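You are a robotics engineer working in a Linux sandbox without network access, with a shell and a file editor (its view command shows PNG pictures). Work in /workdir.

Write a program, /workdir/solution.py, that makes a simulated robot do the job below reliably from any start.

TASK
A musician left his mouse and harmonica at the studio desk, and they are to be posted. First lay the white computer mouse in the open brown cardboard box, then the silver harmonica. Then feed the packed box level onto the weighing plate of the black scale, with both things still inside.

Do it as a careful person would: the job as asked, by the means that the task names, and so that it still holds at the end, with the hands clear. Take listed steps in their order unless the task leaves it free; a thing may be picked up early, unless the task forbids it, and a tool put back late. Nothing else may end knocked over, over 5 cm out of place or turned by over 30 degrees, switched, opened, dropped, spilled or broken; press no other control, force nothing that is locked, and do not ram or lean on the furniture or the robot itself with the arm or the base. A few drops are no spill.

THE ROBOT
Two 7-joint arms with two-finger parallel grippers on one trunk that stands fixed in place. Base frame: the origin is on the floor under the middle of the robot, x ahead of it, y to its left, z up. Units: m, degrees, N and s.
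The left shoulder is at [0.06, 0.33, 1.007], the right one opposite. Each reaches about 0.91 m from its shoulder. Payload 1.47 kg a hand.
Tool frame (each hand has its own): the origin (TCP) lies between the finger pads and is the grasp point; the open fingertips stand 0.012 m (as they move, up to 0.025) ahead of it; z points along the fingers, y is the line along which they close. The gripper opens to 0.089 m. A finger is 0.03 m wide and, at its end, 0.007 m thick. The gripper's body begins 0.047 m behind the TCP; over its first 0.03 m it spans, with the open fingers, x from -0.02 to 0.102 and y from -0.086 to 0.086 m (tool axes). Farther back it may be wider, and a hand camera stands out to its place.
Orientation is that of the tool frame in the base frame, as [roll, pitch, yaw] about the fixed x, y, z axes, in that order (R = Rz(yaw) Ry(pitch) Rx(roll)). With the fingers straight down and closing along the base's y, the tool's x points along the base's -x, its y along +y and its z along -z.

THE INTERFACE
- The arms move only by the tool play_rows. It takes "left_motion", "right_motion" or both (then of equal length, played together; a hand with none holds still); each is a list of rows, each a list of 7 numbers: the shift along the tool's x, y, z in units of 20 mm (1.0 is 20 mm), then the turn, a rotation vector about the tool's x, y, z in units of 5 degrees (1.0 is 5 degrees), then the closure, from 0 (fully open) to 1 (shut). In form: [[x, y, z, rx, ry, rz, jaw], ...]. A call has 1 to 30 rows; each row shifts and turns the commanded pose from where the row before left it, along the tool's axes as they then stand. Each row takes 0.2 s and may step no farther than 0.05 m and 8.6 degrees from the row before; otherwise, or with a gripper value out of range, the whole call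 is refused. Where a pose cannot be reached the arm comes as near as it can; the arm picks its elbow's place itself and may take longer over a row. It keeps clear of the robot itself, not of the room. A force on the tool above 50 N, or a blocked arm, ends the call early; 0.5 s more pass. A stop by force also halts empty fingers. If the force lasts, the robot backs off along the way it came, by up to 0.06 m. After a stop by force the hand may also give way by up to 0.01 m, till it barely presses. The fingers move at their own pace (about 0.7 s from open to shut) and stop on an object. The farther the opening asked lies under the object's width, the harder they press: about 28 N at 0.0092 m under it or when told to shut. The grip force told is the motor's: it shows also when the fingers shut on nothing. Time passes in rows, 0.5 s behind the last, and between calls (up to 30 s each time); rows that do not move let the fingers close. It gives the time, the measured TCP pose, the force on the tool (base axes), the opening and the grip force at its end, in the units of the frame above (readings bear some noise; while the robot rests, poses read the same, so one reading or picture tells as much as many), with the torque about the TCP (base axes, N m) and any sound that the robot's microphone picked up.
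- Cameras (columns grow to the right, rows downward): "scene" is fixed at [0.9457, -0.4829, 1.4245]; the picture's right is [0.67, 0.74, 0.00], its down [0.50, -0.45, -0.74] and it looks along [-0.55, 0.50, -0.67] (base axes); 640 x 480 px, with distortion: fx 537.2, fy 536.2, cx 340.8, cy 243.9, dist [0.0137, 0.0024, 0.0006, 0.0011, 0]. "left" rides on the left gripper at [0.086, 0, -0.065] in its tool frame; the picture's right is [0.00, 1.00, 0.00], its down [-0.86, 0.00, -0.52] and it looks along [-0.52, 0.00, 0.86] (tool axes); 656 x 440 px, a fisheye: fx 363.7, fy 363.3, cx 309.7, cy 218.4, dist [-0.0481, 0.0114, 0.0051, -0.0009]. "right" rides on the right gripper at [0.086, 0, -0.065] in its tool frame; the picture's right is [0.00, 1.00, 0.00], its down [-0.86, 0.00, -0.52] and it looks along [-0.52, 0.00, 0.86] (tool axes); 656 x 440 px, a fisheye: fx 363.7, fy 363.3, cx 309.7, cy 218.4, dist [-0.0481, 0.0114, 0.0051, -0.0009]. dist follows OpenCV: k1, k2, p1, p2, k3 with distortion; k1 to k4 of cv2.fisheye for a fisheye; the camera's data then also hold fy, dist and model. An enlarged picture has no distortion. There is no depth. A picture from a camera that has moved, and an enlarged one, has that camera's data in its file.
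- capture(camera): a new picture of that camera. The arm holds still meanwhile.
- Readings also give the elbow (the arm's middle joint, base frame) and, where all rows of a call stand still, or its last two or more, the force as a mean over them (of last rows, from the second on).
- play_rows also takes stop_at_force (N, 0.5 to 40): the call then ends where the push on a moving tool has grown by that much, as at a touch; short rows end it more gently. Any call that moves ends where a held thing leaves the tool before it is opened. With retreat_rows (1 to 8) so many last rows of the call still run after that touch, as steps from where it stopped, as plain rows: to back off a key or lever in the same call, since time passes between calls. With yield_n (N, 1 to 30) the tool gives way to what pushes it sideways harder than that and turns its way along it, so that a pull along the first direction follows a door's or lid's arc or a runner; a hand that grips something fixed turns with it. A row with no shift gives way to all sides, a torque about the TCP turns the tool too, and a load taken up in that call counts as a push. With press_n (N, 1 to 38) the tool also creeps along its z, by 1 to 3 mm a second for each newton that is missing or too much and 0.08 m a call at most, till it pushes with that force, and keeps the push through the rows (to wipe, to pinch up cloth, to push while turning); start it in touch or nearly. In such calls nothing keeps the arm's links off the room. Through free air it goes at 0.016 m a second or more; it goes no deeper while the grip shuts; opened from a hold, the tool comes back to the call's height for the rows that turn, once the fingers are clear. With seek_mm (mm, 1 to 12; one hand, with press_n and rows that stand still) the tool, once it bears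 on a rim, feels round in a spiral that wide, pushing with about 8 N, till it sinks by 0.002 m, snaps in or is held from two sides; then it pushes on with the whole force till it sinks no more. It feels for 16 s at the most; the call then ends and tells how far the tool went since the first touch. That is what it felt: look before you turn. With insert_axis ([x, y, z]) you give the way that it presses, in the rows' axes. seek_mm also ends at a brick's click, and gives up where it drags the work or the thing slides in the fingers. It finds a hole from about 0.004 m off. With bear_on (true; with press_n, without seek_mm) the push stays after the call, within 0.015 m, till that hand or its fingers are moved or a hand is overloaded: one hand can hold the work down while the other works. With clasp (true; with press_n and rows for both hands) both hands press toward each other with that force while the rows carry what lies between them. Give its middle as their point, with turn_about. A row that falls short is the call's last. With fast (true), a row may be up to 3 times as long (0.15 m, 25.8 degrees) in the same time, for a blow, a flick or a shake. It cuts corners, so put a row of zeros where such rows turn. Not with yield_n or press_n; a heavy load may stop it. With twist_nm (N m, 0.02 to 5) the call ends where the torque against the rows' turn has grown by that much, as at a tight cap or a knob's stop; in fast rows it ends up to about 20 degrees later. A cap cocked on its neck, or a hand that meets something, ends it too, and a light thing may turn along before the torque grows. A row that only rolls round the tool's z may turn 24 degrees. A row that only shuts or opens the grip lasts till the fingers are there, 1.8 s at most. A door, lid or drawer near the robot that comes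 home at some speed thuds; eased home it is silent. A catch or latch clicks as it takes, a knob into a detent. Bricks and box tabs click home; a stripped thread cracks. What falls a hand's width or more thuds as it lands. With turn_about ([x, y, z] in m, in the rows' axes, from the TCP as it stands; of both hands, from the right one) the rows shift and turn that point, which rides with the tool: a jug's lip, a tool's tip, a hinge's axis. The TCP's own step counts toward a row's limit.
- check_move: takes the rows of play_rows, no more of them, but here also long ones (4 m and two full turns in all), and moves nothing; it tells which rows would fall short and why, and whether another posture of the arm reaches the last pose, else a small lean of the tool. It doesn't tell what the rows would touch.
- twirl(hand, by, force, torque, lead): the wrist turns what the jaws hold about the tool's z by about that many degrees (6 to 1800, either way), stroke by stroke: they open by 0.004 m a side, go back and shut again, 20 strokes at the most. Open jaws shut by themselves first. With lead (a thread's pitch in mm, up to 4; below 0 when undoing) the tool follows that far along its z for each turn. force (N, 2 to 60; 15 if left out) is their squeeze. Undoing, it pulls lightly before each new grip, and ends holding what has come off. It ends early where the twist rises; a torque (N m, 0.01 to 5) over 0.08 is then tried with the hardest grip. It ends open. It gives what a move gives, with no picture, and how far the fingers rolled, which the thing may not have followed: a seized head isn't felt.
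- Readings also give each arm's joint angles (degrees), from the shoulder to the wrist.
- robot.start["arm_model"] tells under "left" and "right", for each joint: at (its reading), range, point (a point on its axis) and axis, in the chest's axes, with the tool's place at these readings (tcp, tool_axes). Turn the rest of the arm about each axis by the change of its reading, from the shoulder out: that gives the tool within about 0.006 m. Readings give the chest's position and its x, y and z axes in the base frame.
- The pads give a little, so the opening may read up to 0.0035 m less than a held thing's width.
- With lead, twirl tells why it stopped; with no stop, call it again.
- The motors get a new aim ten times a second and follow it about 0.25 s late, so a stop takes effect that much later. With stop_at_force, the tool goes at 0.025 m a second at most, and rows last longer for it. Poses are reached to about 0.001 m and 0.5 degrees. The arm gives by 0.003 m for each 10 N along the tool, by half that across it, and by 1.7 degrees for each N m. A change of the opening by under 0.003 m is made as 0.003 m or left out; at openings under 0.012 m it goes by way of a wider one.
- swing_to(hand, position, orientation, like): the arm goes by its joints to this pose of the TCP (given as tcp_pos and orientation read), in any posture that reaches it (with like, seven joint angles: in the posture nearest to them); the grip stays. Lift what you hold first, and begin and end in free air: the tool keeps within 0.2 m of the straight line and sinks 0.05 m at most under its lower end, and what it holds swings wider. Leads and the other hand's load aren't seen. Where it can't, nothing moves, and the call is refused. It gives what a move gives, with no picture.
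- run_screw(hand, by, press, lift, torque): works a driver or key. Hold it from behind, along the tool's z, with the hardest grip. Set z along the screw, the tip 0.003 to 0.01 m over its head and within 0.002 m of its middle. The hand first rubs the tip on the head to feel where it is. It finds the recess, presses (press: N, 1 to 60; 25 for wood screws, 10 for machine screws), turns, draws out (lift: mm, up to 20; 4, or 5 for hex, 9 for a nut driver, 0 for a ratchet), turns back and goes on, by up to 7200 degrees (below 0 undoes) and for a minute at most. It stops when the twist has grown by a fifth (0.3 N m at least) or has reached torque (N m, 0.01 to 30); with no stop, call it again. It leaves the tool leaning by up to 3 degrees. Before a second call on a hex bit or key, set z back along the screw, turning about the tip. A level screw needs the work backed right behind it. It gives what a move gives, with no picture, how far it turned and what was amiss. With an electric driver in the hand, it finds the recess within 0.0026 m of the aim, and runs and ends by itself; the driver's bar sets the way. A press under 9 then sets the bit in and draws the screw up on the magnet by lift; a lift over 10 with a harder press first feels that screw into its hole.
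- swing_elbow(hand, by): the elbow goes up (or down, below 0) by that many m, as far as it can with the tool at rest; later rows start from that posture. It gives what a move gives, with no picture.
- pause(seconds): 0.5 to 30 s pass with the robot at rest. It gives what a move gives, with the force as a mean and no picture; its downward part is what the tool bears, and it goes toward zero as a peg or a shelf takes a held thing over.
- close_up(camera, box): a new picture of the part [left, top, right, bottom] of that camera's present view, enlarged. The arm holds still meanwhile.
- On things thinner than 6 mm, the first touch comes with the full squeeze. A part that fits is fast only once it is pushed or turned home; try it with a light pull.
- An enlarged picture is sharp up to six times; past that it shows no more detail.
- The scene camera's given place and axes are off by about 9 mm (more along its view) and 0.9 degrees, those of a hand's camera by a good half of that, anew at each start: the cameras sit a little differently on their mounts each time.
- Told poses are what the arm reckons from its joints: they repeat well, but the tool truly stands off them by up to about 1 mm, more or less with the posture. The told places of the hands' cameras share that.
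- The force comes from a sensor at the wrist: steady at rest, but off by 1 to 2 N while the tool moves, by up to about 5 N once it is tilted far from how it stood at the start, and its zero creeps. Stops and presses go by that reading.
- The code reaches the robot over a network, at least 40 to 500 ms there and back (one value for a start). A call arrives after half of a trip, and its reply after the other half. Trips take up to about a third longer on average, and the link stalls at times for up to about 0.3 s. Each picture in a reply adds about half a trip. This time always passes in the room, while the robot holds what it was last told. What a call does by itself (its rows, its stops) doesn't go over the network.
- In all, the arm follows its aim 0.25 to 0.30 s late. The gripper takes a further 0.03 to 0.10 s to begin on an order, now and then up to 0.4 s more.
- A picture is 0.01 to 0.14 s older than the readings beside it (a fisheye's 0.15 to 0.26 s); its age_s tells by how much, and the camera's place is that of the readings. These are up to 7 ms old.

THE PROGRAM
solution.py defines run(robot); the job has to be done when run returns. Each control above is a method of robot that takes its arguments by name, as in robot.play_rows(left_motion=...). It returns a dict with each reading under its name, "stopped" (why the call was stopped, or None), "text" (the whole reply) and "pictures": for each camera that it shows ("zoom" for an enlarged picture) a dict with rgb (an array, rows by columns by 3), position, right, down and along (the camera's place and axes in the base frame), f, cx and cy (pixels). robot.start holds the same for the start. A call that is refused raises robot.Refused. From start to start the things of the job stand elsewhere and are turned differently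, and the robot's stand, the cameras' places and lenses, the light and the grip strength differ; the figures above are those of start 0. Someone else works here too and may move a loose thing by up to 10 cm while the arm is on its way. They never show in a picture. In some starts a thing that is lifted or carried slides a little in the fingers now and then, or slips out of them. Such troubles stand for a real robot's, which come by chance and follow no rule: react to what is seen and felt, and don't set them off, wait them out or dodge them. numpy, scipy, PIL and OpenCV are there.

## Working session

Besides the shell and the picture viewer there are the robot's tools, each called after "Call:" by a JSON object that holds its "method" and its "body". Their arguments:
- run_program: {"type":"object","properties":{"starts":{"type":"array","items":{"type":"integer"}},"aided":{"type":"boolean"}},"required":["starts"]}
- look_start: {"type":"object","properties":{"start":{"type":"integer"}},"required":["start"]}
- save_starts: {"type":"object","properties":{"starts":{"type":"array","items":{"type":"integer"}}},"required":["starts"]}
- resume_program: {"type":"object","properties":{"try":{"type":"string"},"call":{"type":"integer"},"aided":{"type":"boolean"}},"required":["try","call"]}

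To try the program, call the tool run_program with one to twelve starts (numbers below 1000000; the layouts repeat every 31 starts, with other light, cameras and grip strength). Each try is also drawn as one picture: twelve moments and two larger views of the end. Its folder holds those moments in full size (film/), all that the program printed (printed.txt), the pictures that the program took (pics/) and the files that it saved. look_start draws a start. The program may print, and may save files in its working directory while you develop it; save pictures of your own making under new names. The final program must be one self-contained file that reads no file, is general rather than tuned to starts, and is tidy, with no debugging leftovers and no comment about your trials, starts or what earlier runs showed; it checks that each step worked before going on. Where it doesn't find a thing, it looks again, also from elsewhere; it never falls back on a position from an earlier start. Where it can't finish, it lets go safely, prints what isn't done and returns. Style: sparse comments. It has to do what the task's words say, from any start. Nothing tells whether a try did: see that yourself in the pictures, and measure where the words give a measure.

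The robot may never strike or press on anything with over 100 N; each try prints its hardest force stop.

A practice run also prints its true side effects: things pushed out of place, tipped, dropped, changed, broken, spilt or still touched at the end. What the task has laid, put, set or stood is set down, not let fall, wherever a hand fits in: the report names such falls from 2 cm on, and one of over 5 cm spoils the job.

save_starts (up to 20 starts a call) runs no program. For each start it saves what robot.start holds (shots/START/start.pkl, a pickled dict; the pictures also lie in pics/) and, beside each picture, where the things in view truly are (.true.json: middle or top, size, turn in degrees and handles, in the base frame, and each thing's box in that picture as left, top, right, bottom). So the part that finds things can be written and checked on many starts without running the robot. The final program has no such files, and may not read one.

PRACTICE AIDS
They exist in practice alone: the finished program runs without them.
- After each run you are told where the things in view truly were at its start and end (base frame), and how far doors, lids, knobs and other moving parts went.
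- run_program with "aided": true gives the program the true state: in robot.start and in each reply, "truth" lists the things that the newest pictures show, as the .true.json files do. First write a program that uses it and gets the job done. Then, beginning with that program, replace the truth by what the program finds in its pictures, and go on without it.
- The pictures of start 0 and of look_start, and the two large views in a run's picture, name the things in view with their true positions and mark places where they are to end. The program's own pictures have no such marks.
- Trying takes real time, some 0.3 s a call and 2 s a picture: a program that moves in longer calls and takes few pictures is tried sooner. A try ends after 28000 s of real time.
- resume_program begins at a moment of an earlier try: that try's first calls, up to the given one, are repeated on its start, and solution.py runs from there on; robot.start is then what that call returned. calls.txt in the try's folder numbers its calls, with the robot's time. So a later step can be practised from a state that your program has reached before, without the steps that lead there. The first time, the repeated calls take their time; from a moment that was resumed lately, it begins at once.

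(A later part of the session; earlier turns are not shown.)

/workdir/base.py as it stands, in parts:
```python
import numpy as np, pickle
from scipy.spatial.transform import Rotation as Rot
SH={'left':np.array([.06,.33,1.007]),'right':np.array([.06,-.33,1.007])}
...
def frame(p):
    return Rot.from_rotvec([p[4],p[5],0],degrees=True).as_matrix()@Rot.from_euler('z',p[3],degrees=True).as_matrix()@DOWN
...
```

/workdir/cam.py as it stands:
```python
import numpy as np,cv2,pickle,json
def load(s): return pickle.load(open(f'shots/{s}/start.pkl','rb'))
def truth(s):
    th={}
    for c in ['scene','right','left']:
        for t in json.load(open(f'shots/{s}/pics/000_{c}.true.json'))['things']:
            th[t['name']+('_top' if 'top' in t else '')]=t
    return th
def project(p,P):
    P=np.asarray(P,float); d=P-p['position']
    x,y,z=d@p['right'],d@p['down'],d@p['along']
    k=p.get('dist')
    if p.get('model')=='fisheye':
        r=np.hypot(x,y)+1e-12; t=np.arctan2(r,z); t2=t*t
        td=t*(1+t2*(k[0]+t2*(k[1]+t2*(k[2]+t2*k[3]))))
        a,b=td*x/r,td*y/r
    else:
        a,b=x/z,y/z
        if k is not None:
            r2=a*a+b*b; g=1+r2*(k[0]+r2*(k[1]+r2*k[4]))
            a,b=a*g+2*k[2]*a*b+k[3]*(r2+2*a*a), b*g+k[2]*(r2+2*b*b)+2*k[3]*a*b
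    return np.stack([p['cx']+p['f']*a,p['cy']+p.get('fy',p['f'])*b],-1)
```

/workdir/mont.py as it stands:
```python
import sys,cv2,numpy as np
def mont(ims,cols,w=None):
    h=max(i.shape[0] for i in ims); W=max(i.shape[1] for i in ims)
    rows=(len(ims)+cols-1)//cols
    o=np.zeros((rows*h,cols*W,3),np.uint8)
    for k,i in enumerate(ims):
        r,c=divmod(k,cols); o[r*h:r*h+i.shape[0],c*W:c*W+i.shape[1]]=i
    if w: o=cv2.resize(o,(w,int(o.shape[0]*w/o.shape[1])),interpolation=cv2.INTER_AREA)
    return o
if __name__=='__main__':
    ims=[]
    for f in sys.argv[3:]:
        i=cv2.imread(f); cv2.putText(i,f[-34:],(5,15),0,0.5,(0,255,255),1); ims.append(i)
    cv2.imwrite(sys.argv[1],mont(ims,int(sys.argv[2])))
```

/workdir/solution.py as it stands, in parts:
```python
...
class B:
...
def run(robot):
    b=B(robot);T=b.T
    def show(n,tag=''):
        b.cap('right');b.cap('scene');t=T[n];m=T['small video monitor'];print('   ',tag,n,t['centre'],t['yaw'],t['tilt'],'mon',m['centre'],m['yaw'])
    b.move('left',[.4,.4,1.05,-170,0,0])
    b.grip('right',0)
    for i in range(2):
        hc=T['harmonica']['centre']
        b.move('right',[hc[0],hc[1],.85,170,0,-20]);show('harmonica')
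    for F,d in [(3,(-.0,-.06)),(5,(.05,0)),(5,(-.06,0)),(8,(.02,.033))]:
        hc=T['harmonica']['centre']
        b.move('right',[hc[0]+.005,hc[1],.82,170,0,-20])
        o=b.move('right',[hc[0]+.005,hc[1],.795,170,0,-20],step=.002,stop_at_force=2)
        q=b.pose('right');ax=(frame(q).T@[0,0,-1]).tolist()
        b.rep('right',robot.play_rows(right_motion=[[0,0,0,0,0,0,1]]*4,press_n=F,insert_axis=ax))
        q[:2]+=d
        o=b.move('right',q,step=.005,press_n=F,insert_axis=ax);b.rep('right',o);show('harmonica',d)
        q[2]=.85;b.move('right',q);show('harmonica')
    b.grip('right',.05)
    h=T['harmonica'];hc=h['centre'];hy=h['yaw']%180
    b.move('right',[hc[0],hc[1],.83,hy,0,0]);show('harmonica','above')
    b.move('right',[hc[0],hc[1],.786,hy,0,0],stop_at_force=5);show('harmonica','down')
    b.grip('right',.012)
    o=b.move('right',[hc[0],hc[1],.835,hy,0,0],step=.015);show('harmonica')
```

View /workdir/v/a.png

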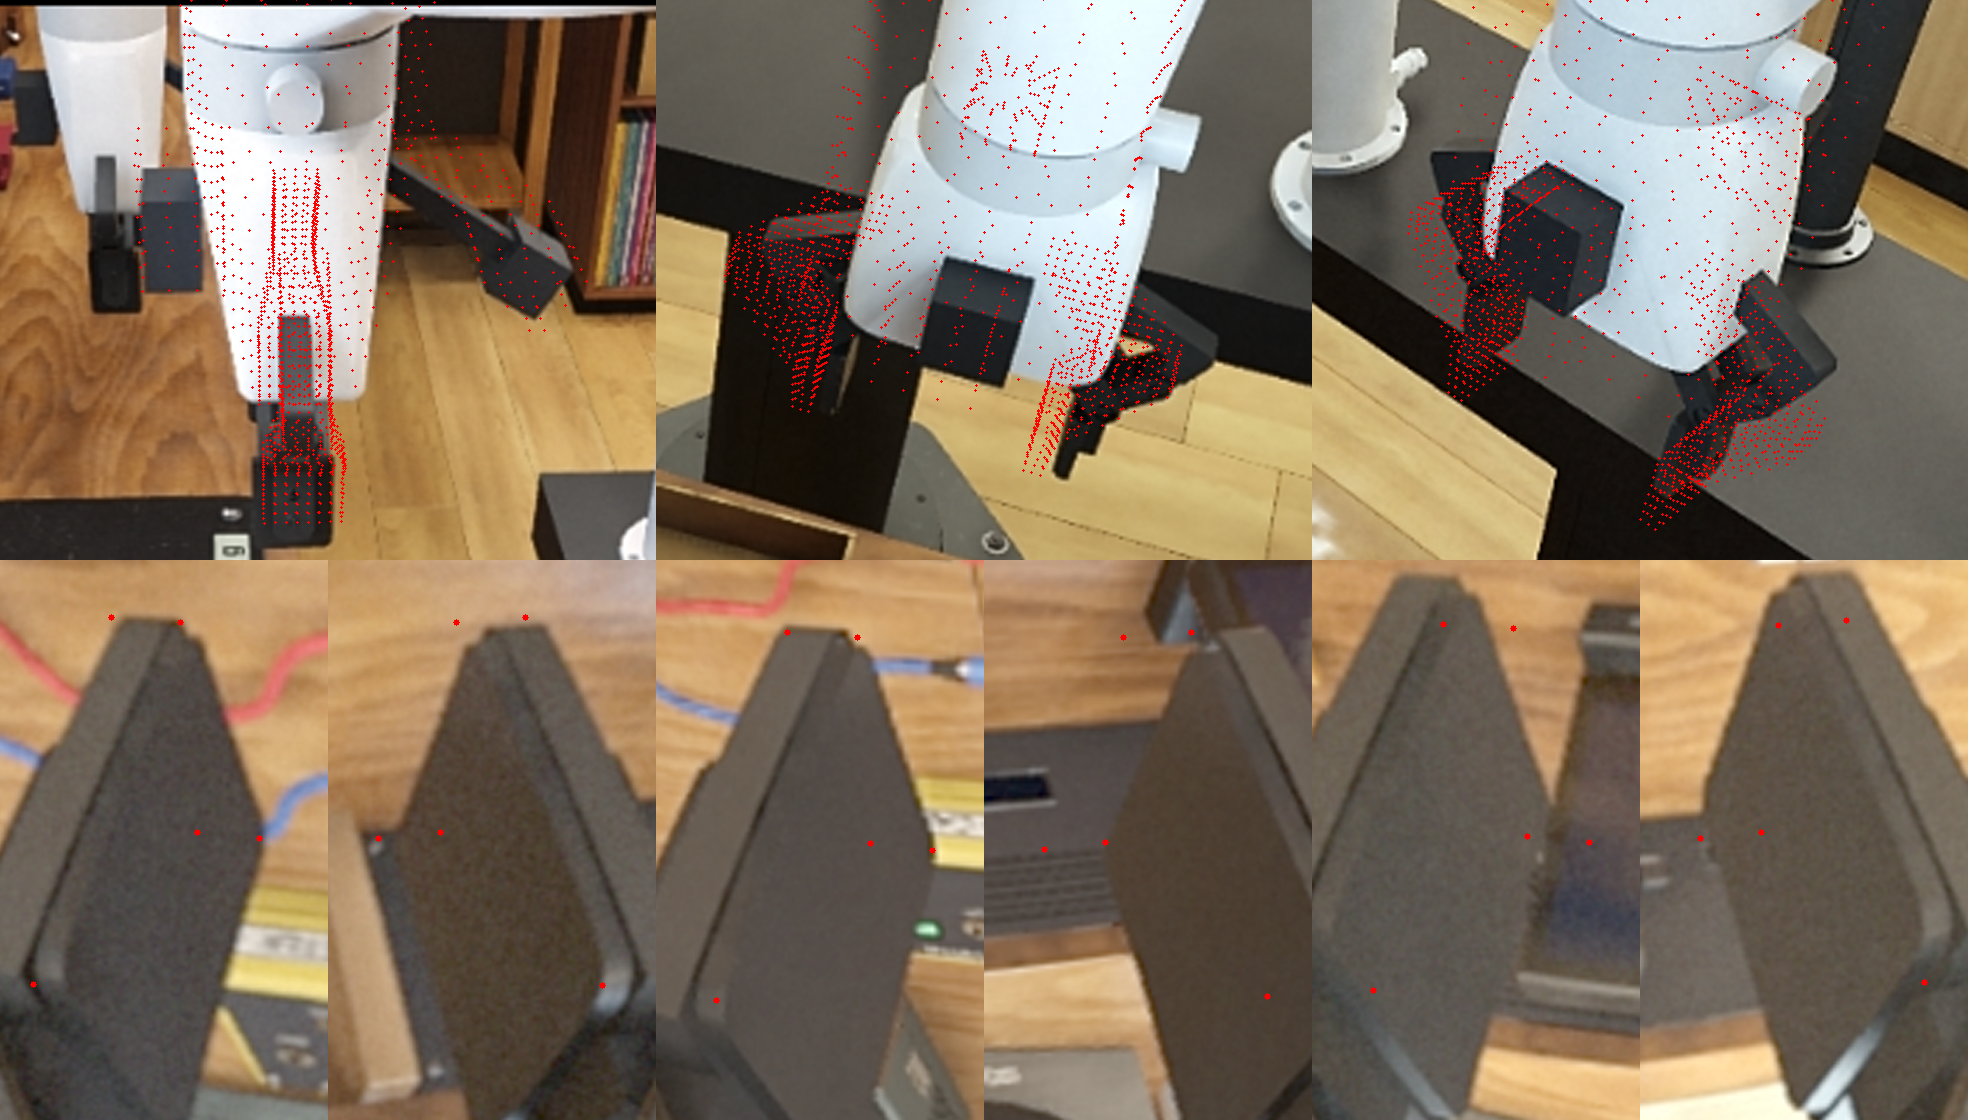

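```bash
cd /workdir; python3 - <<'E'
from cam import *
from mont import mont
ims=[]
for s,h in [(3,'right'),(12,'left'),(24,'left'),(27,'right'),(15,'left')]:
    st=load(s);p=st['pictures'][h]
    xs=np.arange(.9,.3,-.002);ys=np.arange(.45,-.45,-.002)
    P=np.stack(np.broadcast_arrays(xs[:,None],ys[None],.78),-1)
    uv=project(p,P).astype(np.float32)
    f=cv2.GaussianBlur(p['rgb'].astype(np.float32),(0,0),1)
    im=cv2.remap(f,uv[...,0],uv[...,1],1)
    L=np.log(im+8);a=L[...,0]-L[...,1];b=L[...,1]-L[...,2]
    def cm(x,lo,hi): return cv2.applyColorMap(np.clip((x-lo)/(hi-lo)*255,0,255).astype(np.uint8),cv2.COLORMAP_TURBO)
    ims+=[im[:,:,::-1].astype(np.uint8),cm(a-.55*b,-.15,.15),cm(a+b,-.1,.9),cm(a,-.1,.5)]
cv2.imwrite('v/a.png',mont(ims,4))
E
```

```text
(no output)
```

View /workdir/v/a.png

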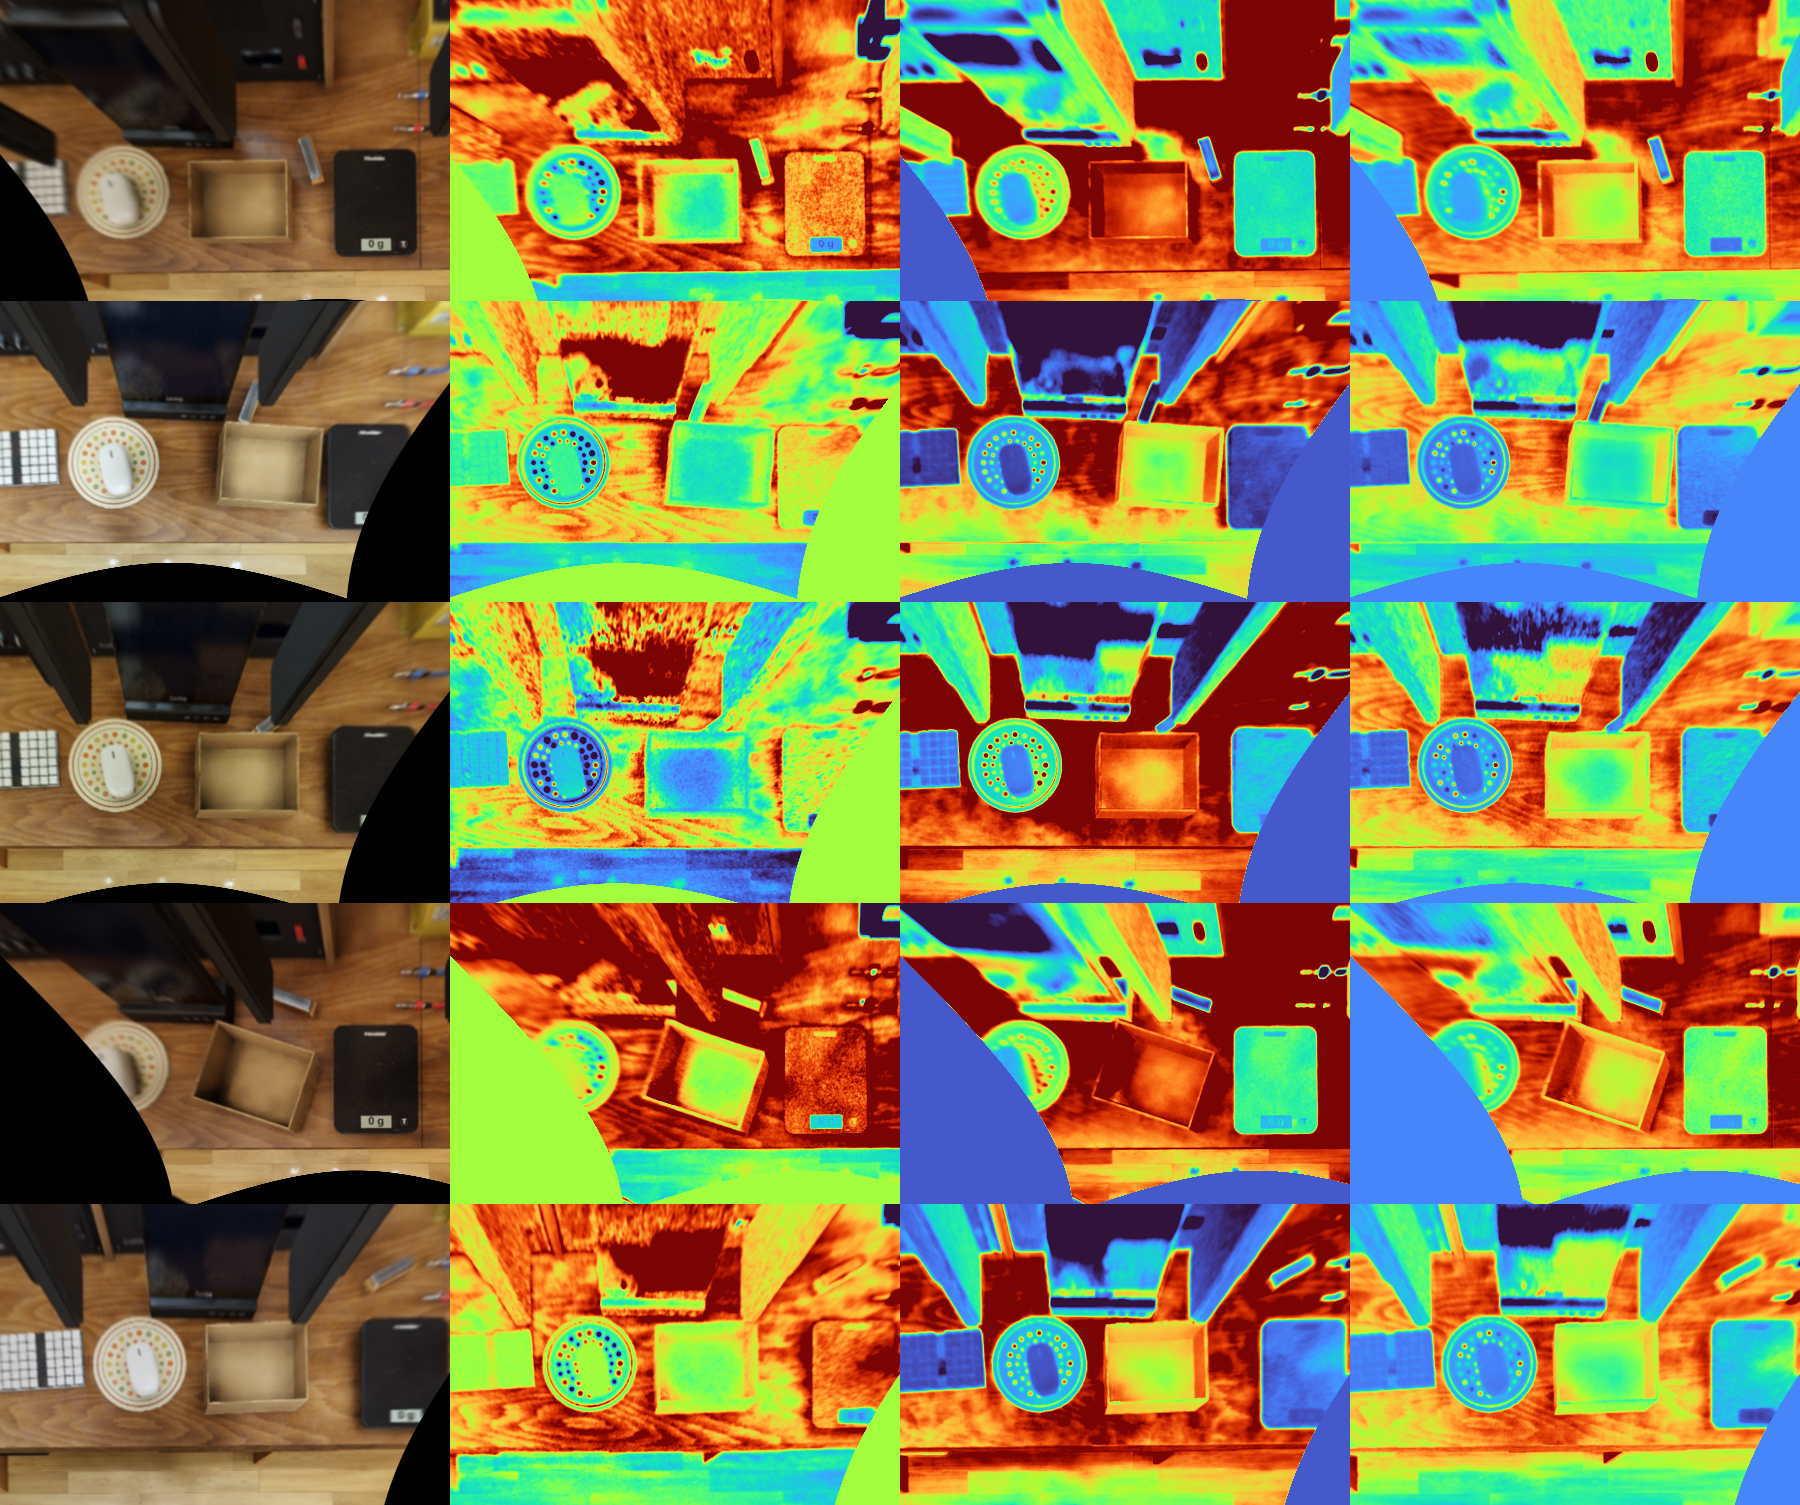

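```bash
cd /workdir; mkdir -p src; cat > src/a_geom.py <<'E'
"""Pack the mouse and the harmonica into the box, then set the box on the scale.

A pose is [x, y, z, yaw, lean_x, lean_y] in metres and degrees: a turn about the vertical,
then a lean (a level rotation vector). A thing's origin is the middle of its underside and
its x runs along its length. A hand's yaw points to its camera and is not wrapped.
"""
from dataclasses import dataclass
from itertools import product

import cv2
import numpy as np
from scipy.spatial.transform import Rotation

DESK = 0.76
HANDS = ("left", "right")
SIDE = {"left": 1, "right": -1}
FULL_OPEN = 0.089
FINGERS_DOWN = np.diag([1.0, -1.0, -1.0])

# Length, width, height and corner radius.
SIZE = {
    "mouse": (0.103, 0.059, 0.026, 0.022),
    "harmonica": (0.088, 0.025, 0.018, 0.002),
    "box": (0.19, 0.15, 0.04, 0.0),
    "scale": (0.22, 0.17, 0.018, 0.018),
}
ITEMS = ("mouse", "harmonica")
CARD = 0.003
# In the scale's frame, whose x points away from its display.
PLATE = (0.018, 0.0, 0.018)
DISPLAY = (-0.083, 0.0, 0.018)
TARE_BUTTON = (-0.086, -0.055, 0.0)


class Setback(Exception):
    """A step did not work out; the job goes on from a fresh look."""


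def wrap(angle, period=360.0):
    return (angle + period / 2) % period - period / 2


def pose_at(point, yaw=0.0, lean=(0.0, 0.0)):
    return np.array([*point, yaw, *lean], float)


def shifted(pose, by):
    return pose + np.r_[by, 0.0, 0.0, 0.0]


def axes(pose):
    zero = np.zeros_like(pose[..., 3])
    lean = Rotation.from_rotvec(np.stack([pose[..., 4], pose[..., 5], zero], -1), degrees=True)
    turn = Rotation.from_rotvec(np.stack([zero, zero, pose[..., 3]], -1), degrees=True)
    return (lean * turn).as_matrix()


def to_world(pose, points):
    points = np.asarray(points, float)
    origin = pose[..., None, :3] if points.ndim == 2 else pose[..., :3]
    return points @ np.swapaxes(axes(pose), -1, -2) + origin


def to_local(pose, points):
    return (points - pose[:3]) @ axes(pose)


def pose_from(point, matrix, near_yaw):
    up = matrix[:, 2]
    hinge = np.array([-up[1], up[0], 0.0])
    sine = np.linalg.norm(hinge)
    lean = hinge * np.degrees(np.arctan2(sine, up[2])) / max(sine, 1e-12)
    ahead = Rotation.from_rotvec(-lean, degrees=True).apply(matrix[:, 0])
    yaw = np.degrees(np.arctan2(ahead[1], ahead[0]))
    return pose_at(point, near_yaw + wrap(yaw - near_yaw), lean[:2])


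def compose(frame, local):
    return pose_from(to_world(frame, local[:3]), axes(frame) @ axes(local), frame[3] + local[3])


def relative(frame, pose):
    return pose_from(to_local(frame, pose[:3]), axes(frame).T @ axes(pose), pose[3] - frame[3])


def inverse(pose):
    return relative(pose, np.zeros(6))


def gap(a, b):
    return float(np.linalg.norm(a[:2] - b[:2]))


def tilt(pose):
    return float(np.hypot(pose[4], pose[5]))


def outline(length, width, radius, count, z=0.0):
    """Evenly spaced points round a rounded rectangle, and their outward normals."""
    turn = np.radians(np.add.outer([0, 90, 180, 270], np.linspace(0, 90, 7)))
    signs = np.array([[1, 1], [-1, 1], [-1, -1], [1, -1]])
    centres = signs * [length / 2 - radius, width / 2 - radius]
    normals = np.stack([np.cos(turn), np.sin(turn)], -1)
    path = np.dstack([centres[:, None] + radius * normals, normals]).reshape(-1, 4)
    path = np.vstack([path, path[:1]])
    run = np.r_[0, np.cumsum(np.linalg.norm(np.diff(path[:, :2], axis=0), axis=1) + 1e-9)]
    stops = (np.arange(count) + 0.5) / count * run[-1]
    x, y, nx, ny = (np.interp(stops, run, column) for column in path.T)
    return np.c_[x, y, np.full(count, z)], np.c_[nx, ny, np.zeros(count)]


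def lattice(half_x, half_y, nx, ny, z=0.0):
    xs, ys = np.linspace(-half_x, half_x, nx), np.linspace(-half_y, half_y, ny)
    return np.array([(x, y, z) for x in xs for y in ys])


def body_points(name):
    length, width, height, radius = SIZE[name]
    count = int((length + width) / 0.003)
    rings = [outline(length, width, radius, count, z)[0] for z in (0.0, height)]
    return np.vstack(rings + [lattice(length / 3, width / 3, 7, 5)])


def tip_ahead(opening):
    """How far the fingertips stand ahead of the TCP; they advance as the jaws close."""
    return np.sqrt(0.055 ** 2 - (opening / 2 - 0.009) ** 2) - 0.030


def loft(sections, step):
    """Surface points of a solid given by its sections (z, x0, x1, y0, y1)."""
    points = []
    for a, b in zip(np.array(sections[:-1]), np.array(sections[1:])):
        for z, x0, x1, y0, y1 in np.linspace(a, b, int(np.abs(a - b).max() / step) + 2):
            xs = np.linspace(x0, x1, int((x1 - x0) / step) + 2)
            ys = np.linspace(y0, y1, int((y1 - y0) / step) + 2)
            points += [*product(xs, (y0, y1), [z]), *product((x0, x1), ys[1:-1], [z])]
    return np.array(points) @ FINGERS_DOWN


def finger_parts(opening):
    t, y = tip_ahead(opening), opening / 2
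    pad = [(t, -0.016, 0.016, y, y + 0.007), (t - 0.024, -0.016, 0.016, y, y + 0.01),
           (t - 0.04, -0.016, 0.016, y, y + 0.02)]
    link = [(t - 0.036, -0.012, 0.012, y, y + 0.02),
            (t - 0.06, -0.009, 0.009, y + 0.01, y + 0.042),
            (t - 0.07, -0.009, 0.009, y + 0.01, y + 0.042), (-0.095, -0.009, 0.009, 0.03, 0.05)]
    parts = [loft(pad, 0.006), loft(link, 0.01)]
    return parts + [part * [1, -1, 1] for part in parts]


PALM = loft([(-0.047, -0.02, 0.02, -0.045, 0.045), (-0.09, -0.03, 0.03, -0.054, 0.054),
             (-0.16, -0.041, 0.041, -0.056, 0.056), (-0.27, -0.04, 0.04, -0.04, 0.04)], 0.02)
BACK_BLOCK = loft([(-0.075, -0.063, -0.03, -0.018, 0.018),
                   (-0.125, -0.063, -0.03, -0.018, 0.018)], 0.015)
CAMERA_MOUNT = loft([(-0.054, 0.092, 0.098, -0.015, 0.015), (-0.075, 0.072, 0.113, -0.015, 0.015),
                     (-0.095, 0.065, 0.1, -0.015, 0.015), (-0.13, 0.035, 0.05, -0.008, 0.008)],
                    0.015)


def hand_points(opening):
    return np.vstack([*finger_parts(opening), PALM, BACK_BLOCK, CAMERA_MOUNT])
E
cat > src/b_see.py <<'E'


# ---------------------------------------------------------------- seeing

class View:
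    """A hand camera's picture as colour layers, NaN where the view is blocked."""

    def __init__(self, picture, mount_shift=0.0):
        self.picture = picture
        self.position = np.asarray(picture["position"], float) + mount_shift
        self.frame = np.array([picture[k] for k in ("right", "down", "along")], float)
        smooth = cv2.GaussianBlur(np.asarray(picture["rgb"], np.float32), (0, 0), 0.8)
        red, green, blue = cv2.split(np.log(smooth + 8))
        warm = red - blue
        wood = (warm > 0.45) & (red > 4.2)
        light = red - (np.median(red[wood]) if wood.any() else 5.0)
        self.layers = {
            "light": light,
            "warm": warm,
            "hue": red - 1.55 * green + 0.55 * blue,
            "rim": 2 * green - red,
            "dull": np.maximum(np.minimum(warm, 1.0), 1.5 * (-0.55 - light).clip(None, 0.5)),
        }

    def pixels(self, points):
        p = self.picture
        x, y, z = np.moveaxis((points - self.position) @ self.frame.T, -1, 0)
        radius = np.hypot(x, y) + 1e-9
        angle = np.minimum(np.arctan2(radius, z), 1.5)
        bent = angle * np.polyval([*p["dist"][3::-1], 1.0], angle ** 2) / radius
        return np.stack([p["cx"] + p["f"] * bent * x, p["cy"] + p["fy"] * bent * y], -1)

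    def hiding(self, solids):
        """The same view without the pixels that these convex point sets cover."""
        mask = np.zeros(self.layers["light"].shape, np.uint8)
        for points in solids:
            cv2.fillConvexPoly(mask, cv2.convexHull(np.int32(self.pixels(points))), 1)
        hidden = cv2.dilate(mask, np.ones((9, 9), np.uint8)) > 0
        other = copy(self)
        other.layers = {k: np.where(hidden, np.float32("nan"), v) for k, v in self.layers.items()}
        return other

    def sample(self, layer, points):
        where = np.float32(self.pixels(points))
        return cv2.remap(self.layers[layer], where, None, cv2.INTER_LINEAR, borderValue=np.nan)


def step_up(value, scale):
    return np.tanh(value / scale)


# Each model lists its tests as (weight, votes); votes run from -1 to 1, one row per probe.

def box_model(at, fine):
    rim, out = outline(0.187, 0.147, 0.0, 96 if fine else 32, SIZE["box"][2])
    top = at("rim", rim)
    inner, outer = (step_up(top - at("rim", rim + d * out), 0.12) for d in (-0.005, 0.005))
    inside = at("hue", rim - 0.012 * out)
    return [(1.0, inner), (1.0, outer), (1.0, np.minimum(inner, outer)),
            (0.7, step_up(at("hue", rim + 0.03 * out) - inside, 0.04)),
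            (0.5, step_up(at("warm", rim) - 0.3, 0.1))]


def scale_model(at, fine):
    edge, out = outline(*SIZE["scale"][:2], SIZE["scale"][3], 64 if fine else 24, 0.016)
    within = at("light", edge - 0.005 * out)
    display = lattice(0.008, 0.025, 2, 4) + DISPLAY
    return [(2.0, step_up(at("light", edge + 0.005 * out) - within - 0.15, 0.7)),
            (1.0, step_up(-0.6 - at("light", edge - 0.012 * out), 0.2)),
            (1.0, step_up(0.4 - at("dull", display), 0.15))]


def pale_thing(at, edge, out, middle, span, contrast):
    rise = [step_up(at("dull", edge + d * out) - at("dull", edge - d * out) - 0.03, contrast)
            for d in span]
    return [(2.0 / len(span), votes) for votes in rise] + [
        (1.0, step_up(0.42 - at("dull", middle), 0.12))]


def mouse_model(at, fine):
    edge, out = outline(0.102, 0.058, 0.022, 48 if fine else 20, 0.012)
    middle = lattice(0.035, 0.015, 4, 3, 0.02)
    tests = pale_thing(at, edge, out, middle, (0.003, 0.007) if fine else (0.007,), 0.12)
    return tests + [(0.5, step_up(at("light", middle) + 0.25, 0.2))]


def harmonica_model(at, fine):
    edge, out = outline(0.076, 0.022, 0.002, 40 if fine else 18, 0.016)
    middle = lattice(0.03, 0.004, 5, 2, 0.018)
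    return pale_thing(at, edge, out, middle, (0.003, 0.006) if fine else (0.006,), 0.3)


# The model, the yaws to scan and the height at which its outline lies.
MODELS = {
    "box": (box_model, np.arange(0, 180, 3), 0.04),
    "scale": (scale_model, np.arange(0, 360, 6), 0.016),
    "mouse": (mouse_model, np.arange(0, 180, 10), 0.014),
    "harmonica": (harmonica_model, np.arange(0, 180, 7.5), 0.017),
}


def tally(tests):
    """The weighted mean vote, with unseen probes counting nothing, and the share seen."""
    total = sum(weight for weight, _ in tests)
    score = sum(weight * np.nansum(votes, 0) / len(votes) for weight, votes in tests)
    seen = sum(weight * np.isfinite(votes).mean(0) for weight, votes in tests)
    return score / total, seen / total


def desk_map(area, cell, z):
    xs, ys = np.arange(*area[:2], cell), np.arange(*area[2:], cell)
    return np.stack(np.broadcast_arrays(xs[:, None], ys, z), -1)


def scan(name, view, area, z, count=4):
    """The likeliest places of a thing that stands at height z with its middle in the area."""
    model, yaws, height = MODELS[name]
    cell = 0.003
    pad = int((np.hypot(*SIZE[name][:2]) / 2 + 0.035) / cell)
    grid = desk_map(np.add(area, pad * cell * np.array([-1, 1, -1, 1])), cell, z + height)
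    layers = {k: view.sample(k, grid) for k in view.layers}
    stride = 2 if name == "scale" else 1
    places = grid[pad:-pad:stride, pad:-pad:stride]
    rows, columns = np.subtract(grid.shape[:2], 2 * pad)
    scores = []
    for yaw in yaws:
        def at(layer, points):
            offsets = np.rint(to_world(pose_at((0, 0, 0), yaw), points)[:, :2] / cell) + pad
            return np.array([layers[layer][i:i + rows:stride, j:j + columns:stride]
                             for i, j in offsets.astype(int)])
        scores.append(tally(model(at, False))[0])
    best, turn = np.max(scores, 0), np.argmax(scores, 0)
    found = []
    for _ in range(count):
        peak = np.unravel_index(best.argmax(), best.shape)
        found.append(pose_at((*places[peak][:2], z), yaws[turn[peak]]))
        best[np.linalg.norm(places - places[peak], axis=-1) < 0.025] = -1
    return found


def rate(name, views, poses):
    """How well each pose explains the views, and how much of the thing they show."""
    frames, origins = np.swapaxes(axes(poses), 1, 2), poses[:, None, :3]
    results = [tally(MODELS[name][0](
        lambda layer, points: view.sample(layer, points @ frames + origins).T, True))
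        for view in views]
    return np.sum(results, 0)


@dataclass
class Sighting:
    pose: np.ndarray
    score: float
    seen: float

    @property
    def quality(self):
        return self.score / max(self.seen, 0.45)


def refine(name, views, pose, spread=(0.004, 0.004, 0, 4, 0, 0), rounds=7):
    """Fit a pose to the views by the cross-entropy method."""
    noise = np.random.default_rng(0).standard_normal((rounds, 120, 6))
    shape = np.diag(np.array(spread, float))
    for draws in noise:
        poses = pose + np.vstack([draws, -draws]) @ shape
        score, seen = rate(name, views, poses)
        elite = poses[np.argsort(-score / np.maximum(seen, 0.3))[:24]]
        values, vectors = np.linalg.eigh(0.7 * np.cov((elite - pose).T) + 0.15 * shape.T @ shape)
        pose, shape = elite.mean(0), (vectors * np.sqrt(values.clip(0))).T
    return Sighting(pose, *rate(name, views, pose[None])[:, 0])


def mount_offset(brightest, picture, hand_pose):
    """How far the camera truly sits from its told place, from where the open fingertips show."""
    view, tip = View(picture), tip_ahead(FULL_OPEN) - 0.001
    image = np.log(cv2.GaussianBlur(brightest, (0, 0), 1.0) + 8).clip(None, 4.9)
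    marks, shown = [], []
    for side in (1, -1):
        corners = to_world(hand_pose, [(x, side * y, -z) for x in (-0.015, 0.016)
                                       for y in (0.0452, 0.0514) for z in (tip, -0.02)])
        marks.append(to_world(hand_pose, (0.016, side * 0.0485, -tip)))
        u, v = np.int32(view.pixels(marks[-1]))
        finger = np.zeros(image.shape, np.uint8)
        cv2.fillConvexPoly(finger, cv2.convexHull(np.int32(np.rint(view.pixels(corners)))), 1)
        disc = cv2.getStructuringElement(cv2.MORPH_ELLIPSE, (9, 9))
        window = np.s_[v - 8:v + 24, u - 32:u + 32]
        inner = np.float32(finger - cv2.erode(finger, disc))[window]
        outer = np.float32(cv2.dilate(finger, disc) - finger)[window]
        contrast = cv2.matchTemplate(image[v - 48:v + 64, u - 72:u + 72],
                                     outer / outer.sum() - inner / inner.sum(), cv2.TM_CCORR)
        _, peak, _, place = cv2.minMaxLoc(contrast)
        if peak < 0.6:
            return None
        shown.append(view.pixels(marks[-1]) + place - 40)
    fit = least_squares(lambda d: (view.pixels(np.array(marks) - d) - shown).ravel(), np.zeros(3),
                        x_scale=0.001)
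    return fit.x @ axes(hand_pose) if np.linalg.norm(fit.x) < 0.016 else None
E
sed -i 's/^from dataclasses import dataclass/from copy import copy\nfrom dataclasses import dataclass/; s/^from scipy.spatial.transform import Rotation/from scipy.optimize import least_squares\nfrom scipy.spatial.transform import Rotation/' src/a_geom.py
cat > t1.py <<'E'
import time,sys
exec(open('src/a_geom.py').read()+open('src/b_see.py').read())
import cam
def hp(st,h):
    R=Rotation.from_euler('xyz',st[h+'_orientation'],degrees=True).as_matrix()
    return pose_from(st[h+'_tcp_pos'],R@FINGERS_DOWN,180)
NM={'mouse':('computer mouse',90),'harmonica':('harmonica',0),'box':('mailing box',0),'scale':('kitchen scale',90)}
def tp(T,n):
    t=T[NM[n][0]];return pose_at((*t['centre'][:2],t['foot_top_z'][0]),t['yaw']+NM[n][1])
if __name__=='__main__':
  E={}
  for s in range(31):
    st=cam.load(s);T=cam.truth(s)
    for h in HANDS:
        p=st['pictures'][h];H=hp(st,h)
        m=mount_offset(np.float32(p['rgb'][...,0]),p,H)
        if m is None: print(s,h,'nocal');continue
        E.setdefault('m',[]).append(m)
        for tag,mm in (('raw',0*m),('cal',m)):
            v=View(p,axes(H)@mm).hiding([to_world(H,f) for f in finger_parts(.089)])
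            for n in NM:
                t=tp(T,n);r=refine(n,[v],t)
                if r.seen>.85: E.setdefault((n,tag),[]).append([*(r.pose-t)[:2]*1000,(r.pose-t)[3],r.quality])
  print(np.mean(E['m'],0)*1000,np.std(E['m'],0)*1000);del E['m']
  for k,e in sorted(E.items()): print(k,len(e),'mean',np.mean(e,0).round(2),'sd',np.std(e,0).round(2),'max',np.abs(e).max(0).round(1),'minq',np.min(e,0)[3].round(2))
E
time python3 t1.py | tr '\n' '|' | sed 's/|(/\n(/g'
```

```text
0 left nocal|0 right nocal|1 left nocal|1 right nocal|3 right nocal|5 right nocal|8 right nocal|9 left nocal|9 right nocal|10 left nocal|10 right nocal|12 right nocal|13 right nocal|14 left nocal|14 right nocal|16 right nocal|17 right nocal|18 right nocal|19 right nocal|20 right nocal|21 right nocal|24 right nocal|25 left nocal|26 left nocal|26 right nocal|29 left nocal|29 right nocal|30 right nocal|[ 0.87651616 -0.24224875  0.25913227] [3.3326742  4.05115357 4.76021862]
('box', 'cal') 27 mean [-2.69  0.15  0.03  0.78] sd [2.62 2.84 0.54 0.13] max [7.2 8.  1.2 1. ] minq 0.39
('box', 'raw') 27 mean [-2.15 -0.43  0.1   0.72] sd [4.33 5.1  0.66 0.15] max [13.1  9.6  1.3  0.9] minq 0.38
('harmonica', 'cal') 15 mean [-1.76  0.05  0.    0.88] sd [5.32 3.02 1.02 0.06] max [10.4  5.1  2.7  1. ] minq 0.73
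('harmonica', 'raw') 16 mean [-1.07  1.33  0.15  0.88] sd [8.14 5.58 1.   0.07] max [13.5 14.   2.2  1. ] minq 0.72
('mouse', 'cal') 28 mean [0.62 2.64 1.66 0.88] sd [2.44 5.5  1.36 0.08] max [ 7.9 16.2  6.1  0.9] minq 0.65
('mouse', 'raw') 28 mean [1.46 2.16 1.18 0.87] sd [4.41 8.07 1.16 0.1 ] max [ 9.9 15.7  3.2  1. ] minq 0.54
('scale', 'cal') 13 mean [-2.88  1.08 -0.36  0.88] sd [2.06 1.5  0.59 0.04] max [8.9 3.9 1.5 0.9] minq 0.79
('scale', 'raw') 14 mean [-0.33  0.98 -0.41  0.86] sd [5.39 5.1  0.56 0.06] max [13.2 11.4  1.6  0.9] minq 0.7|
real	0m9.225s
user	0m9.018s
sys	0m0.306s
```

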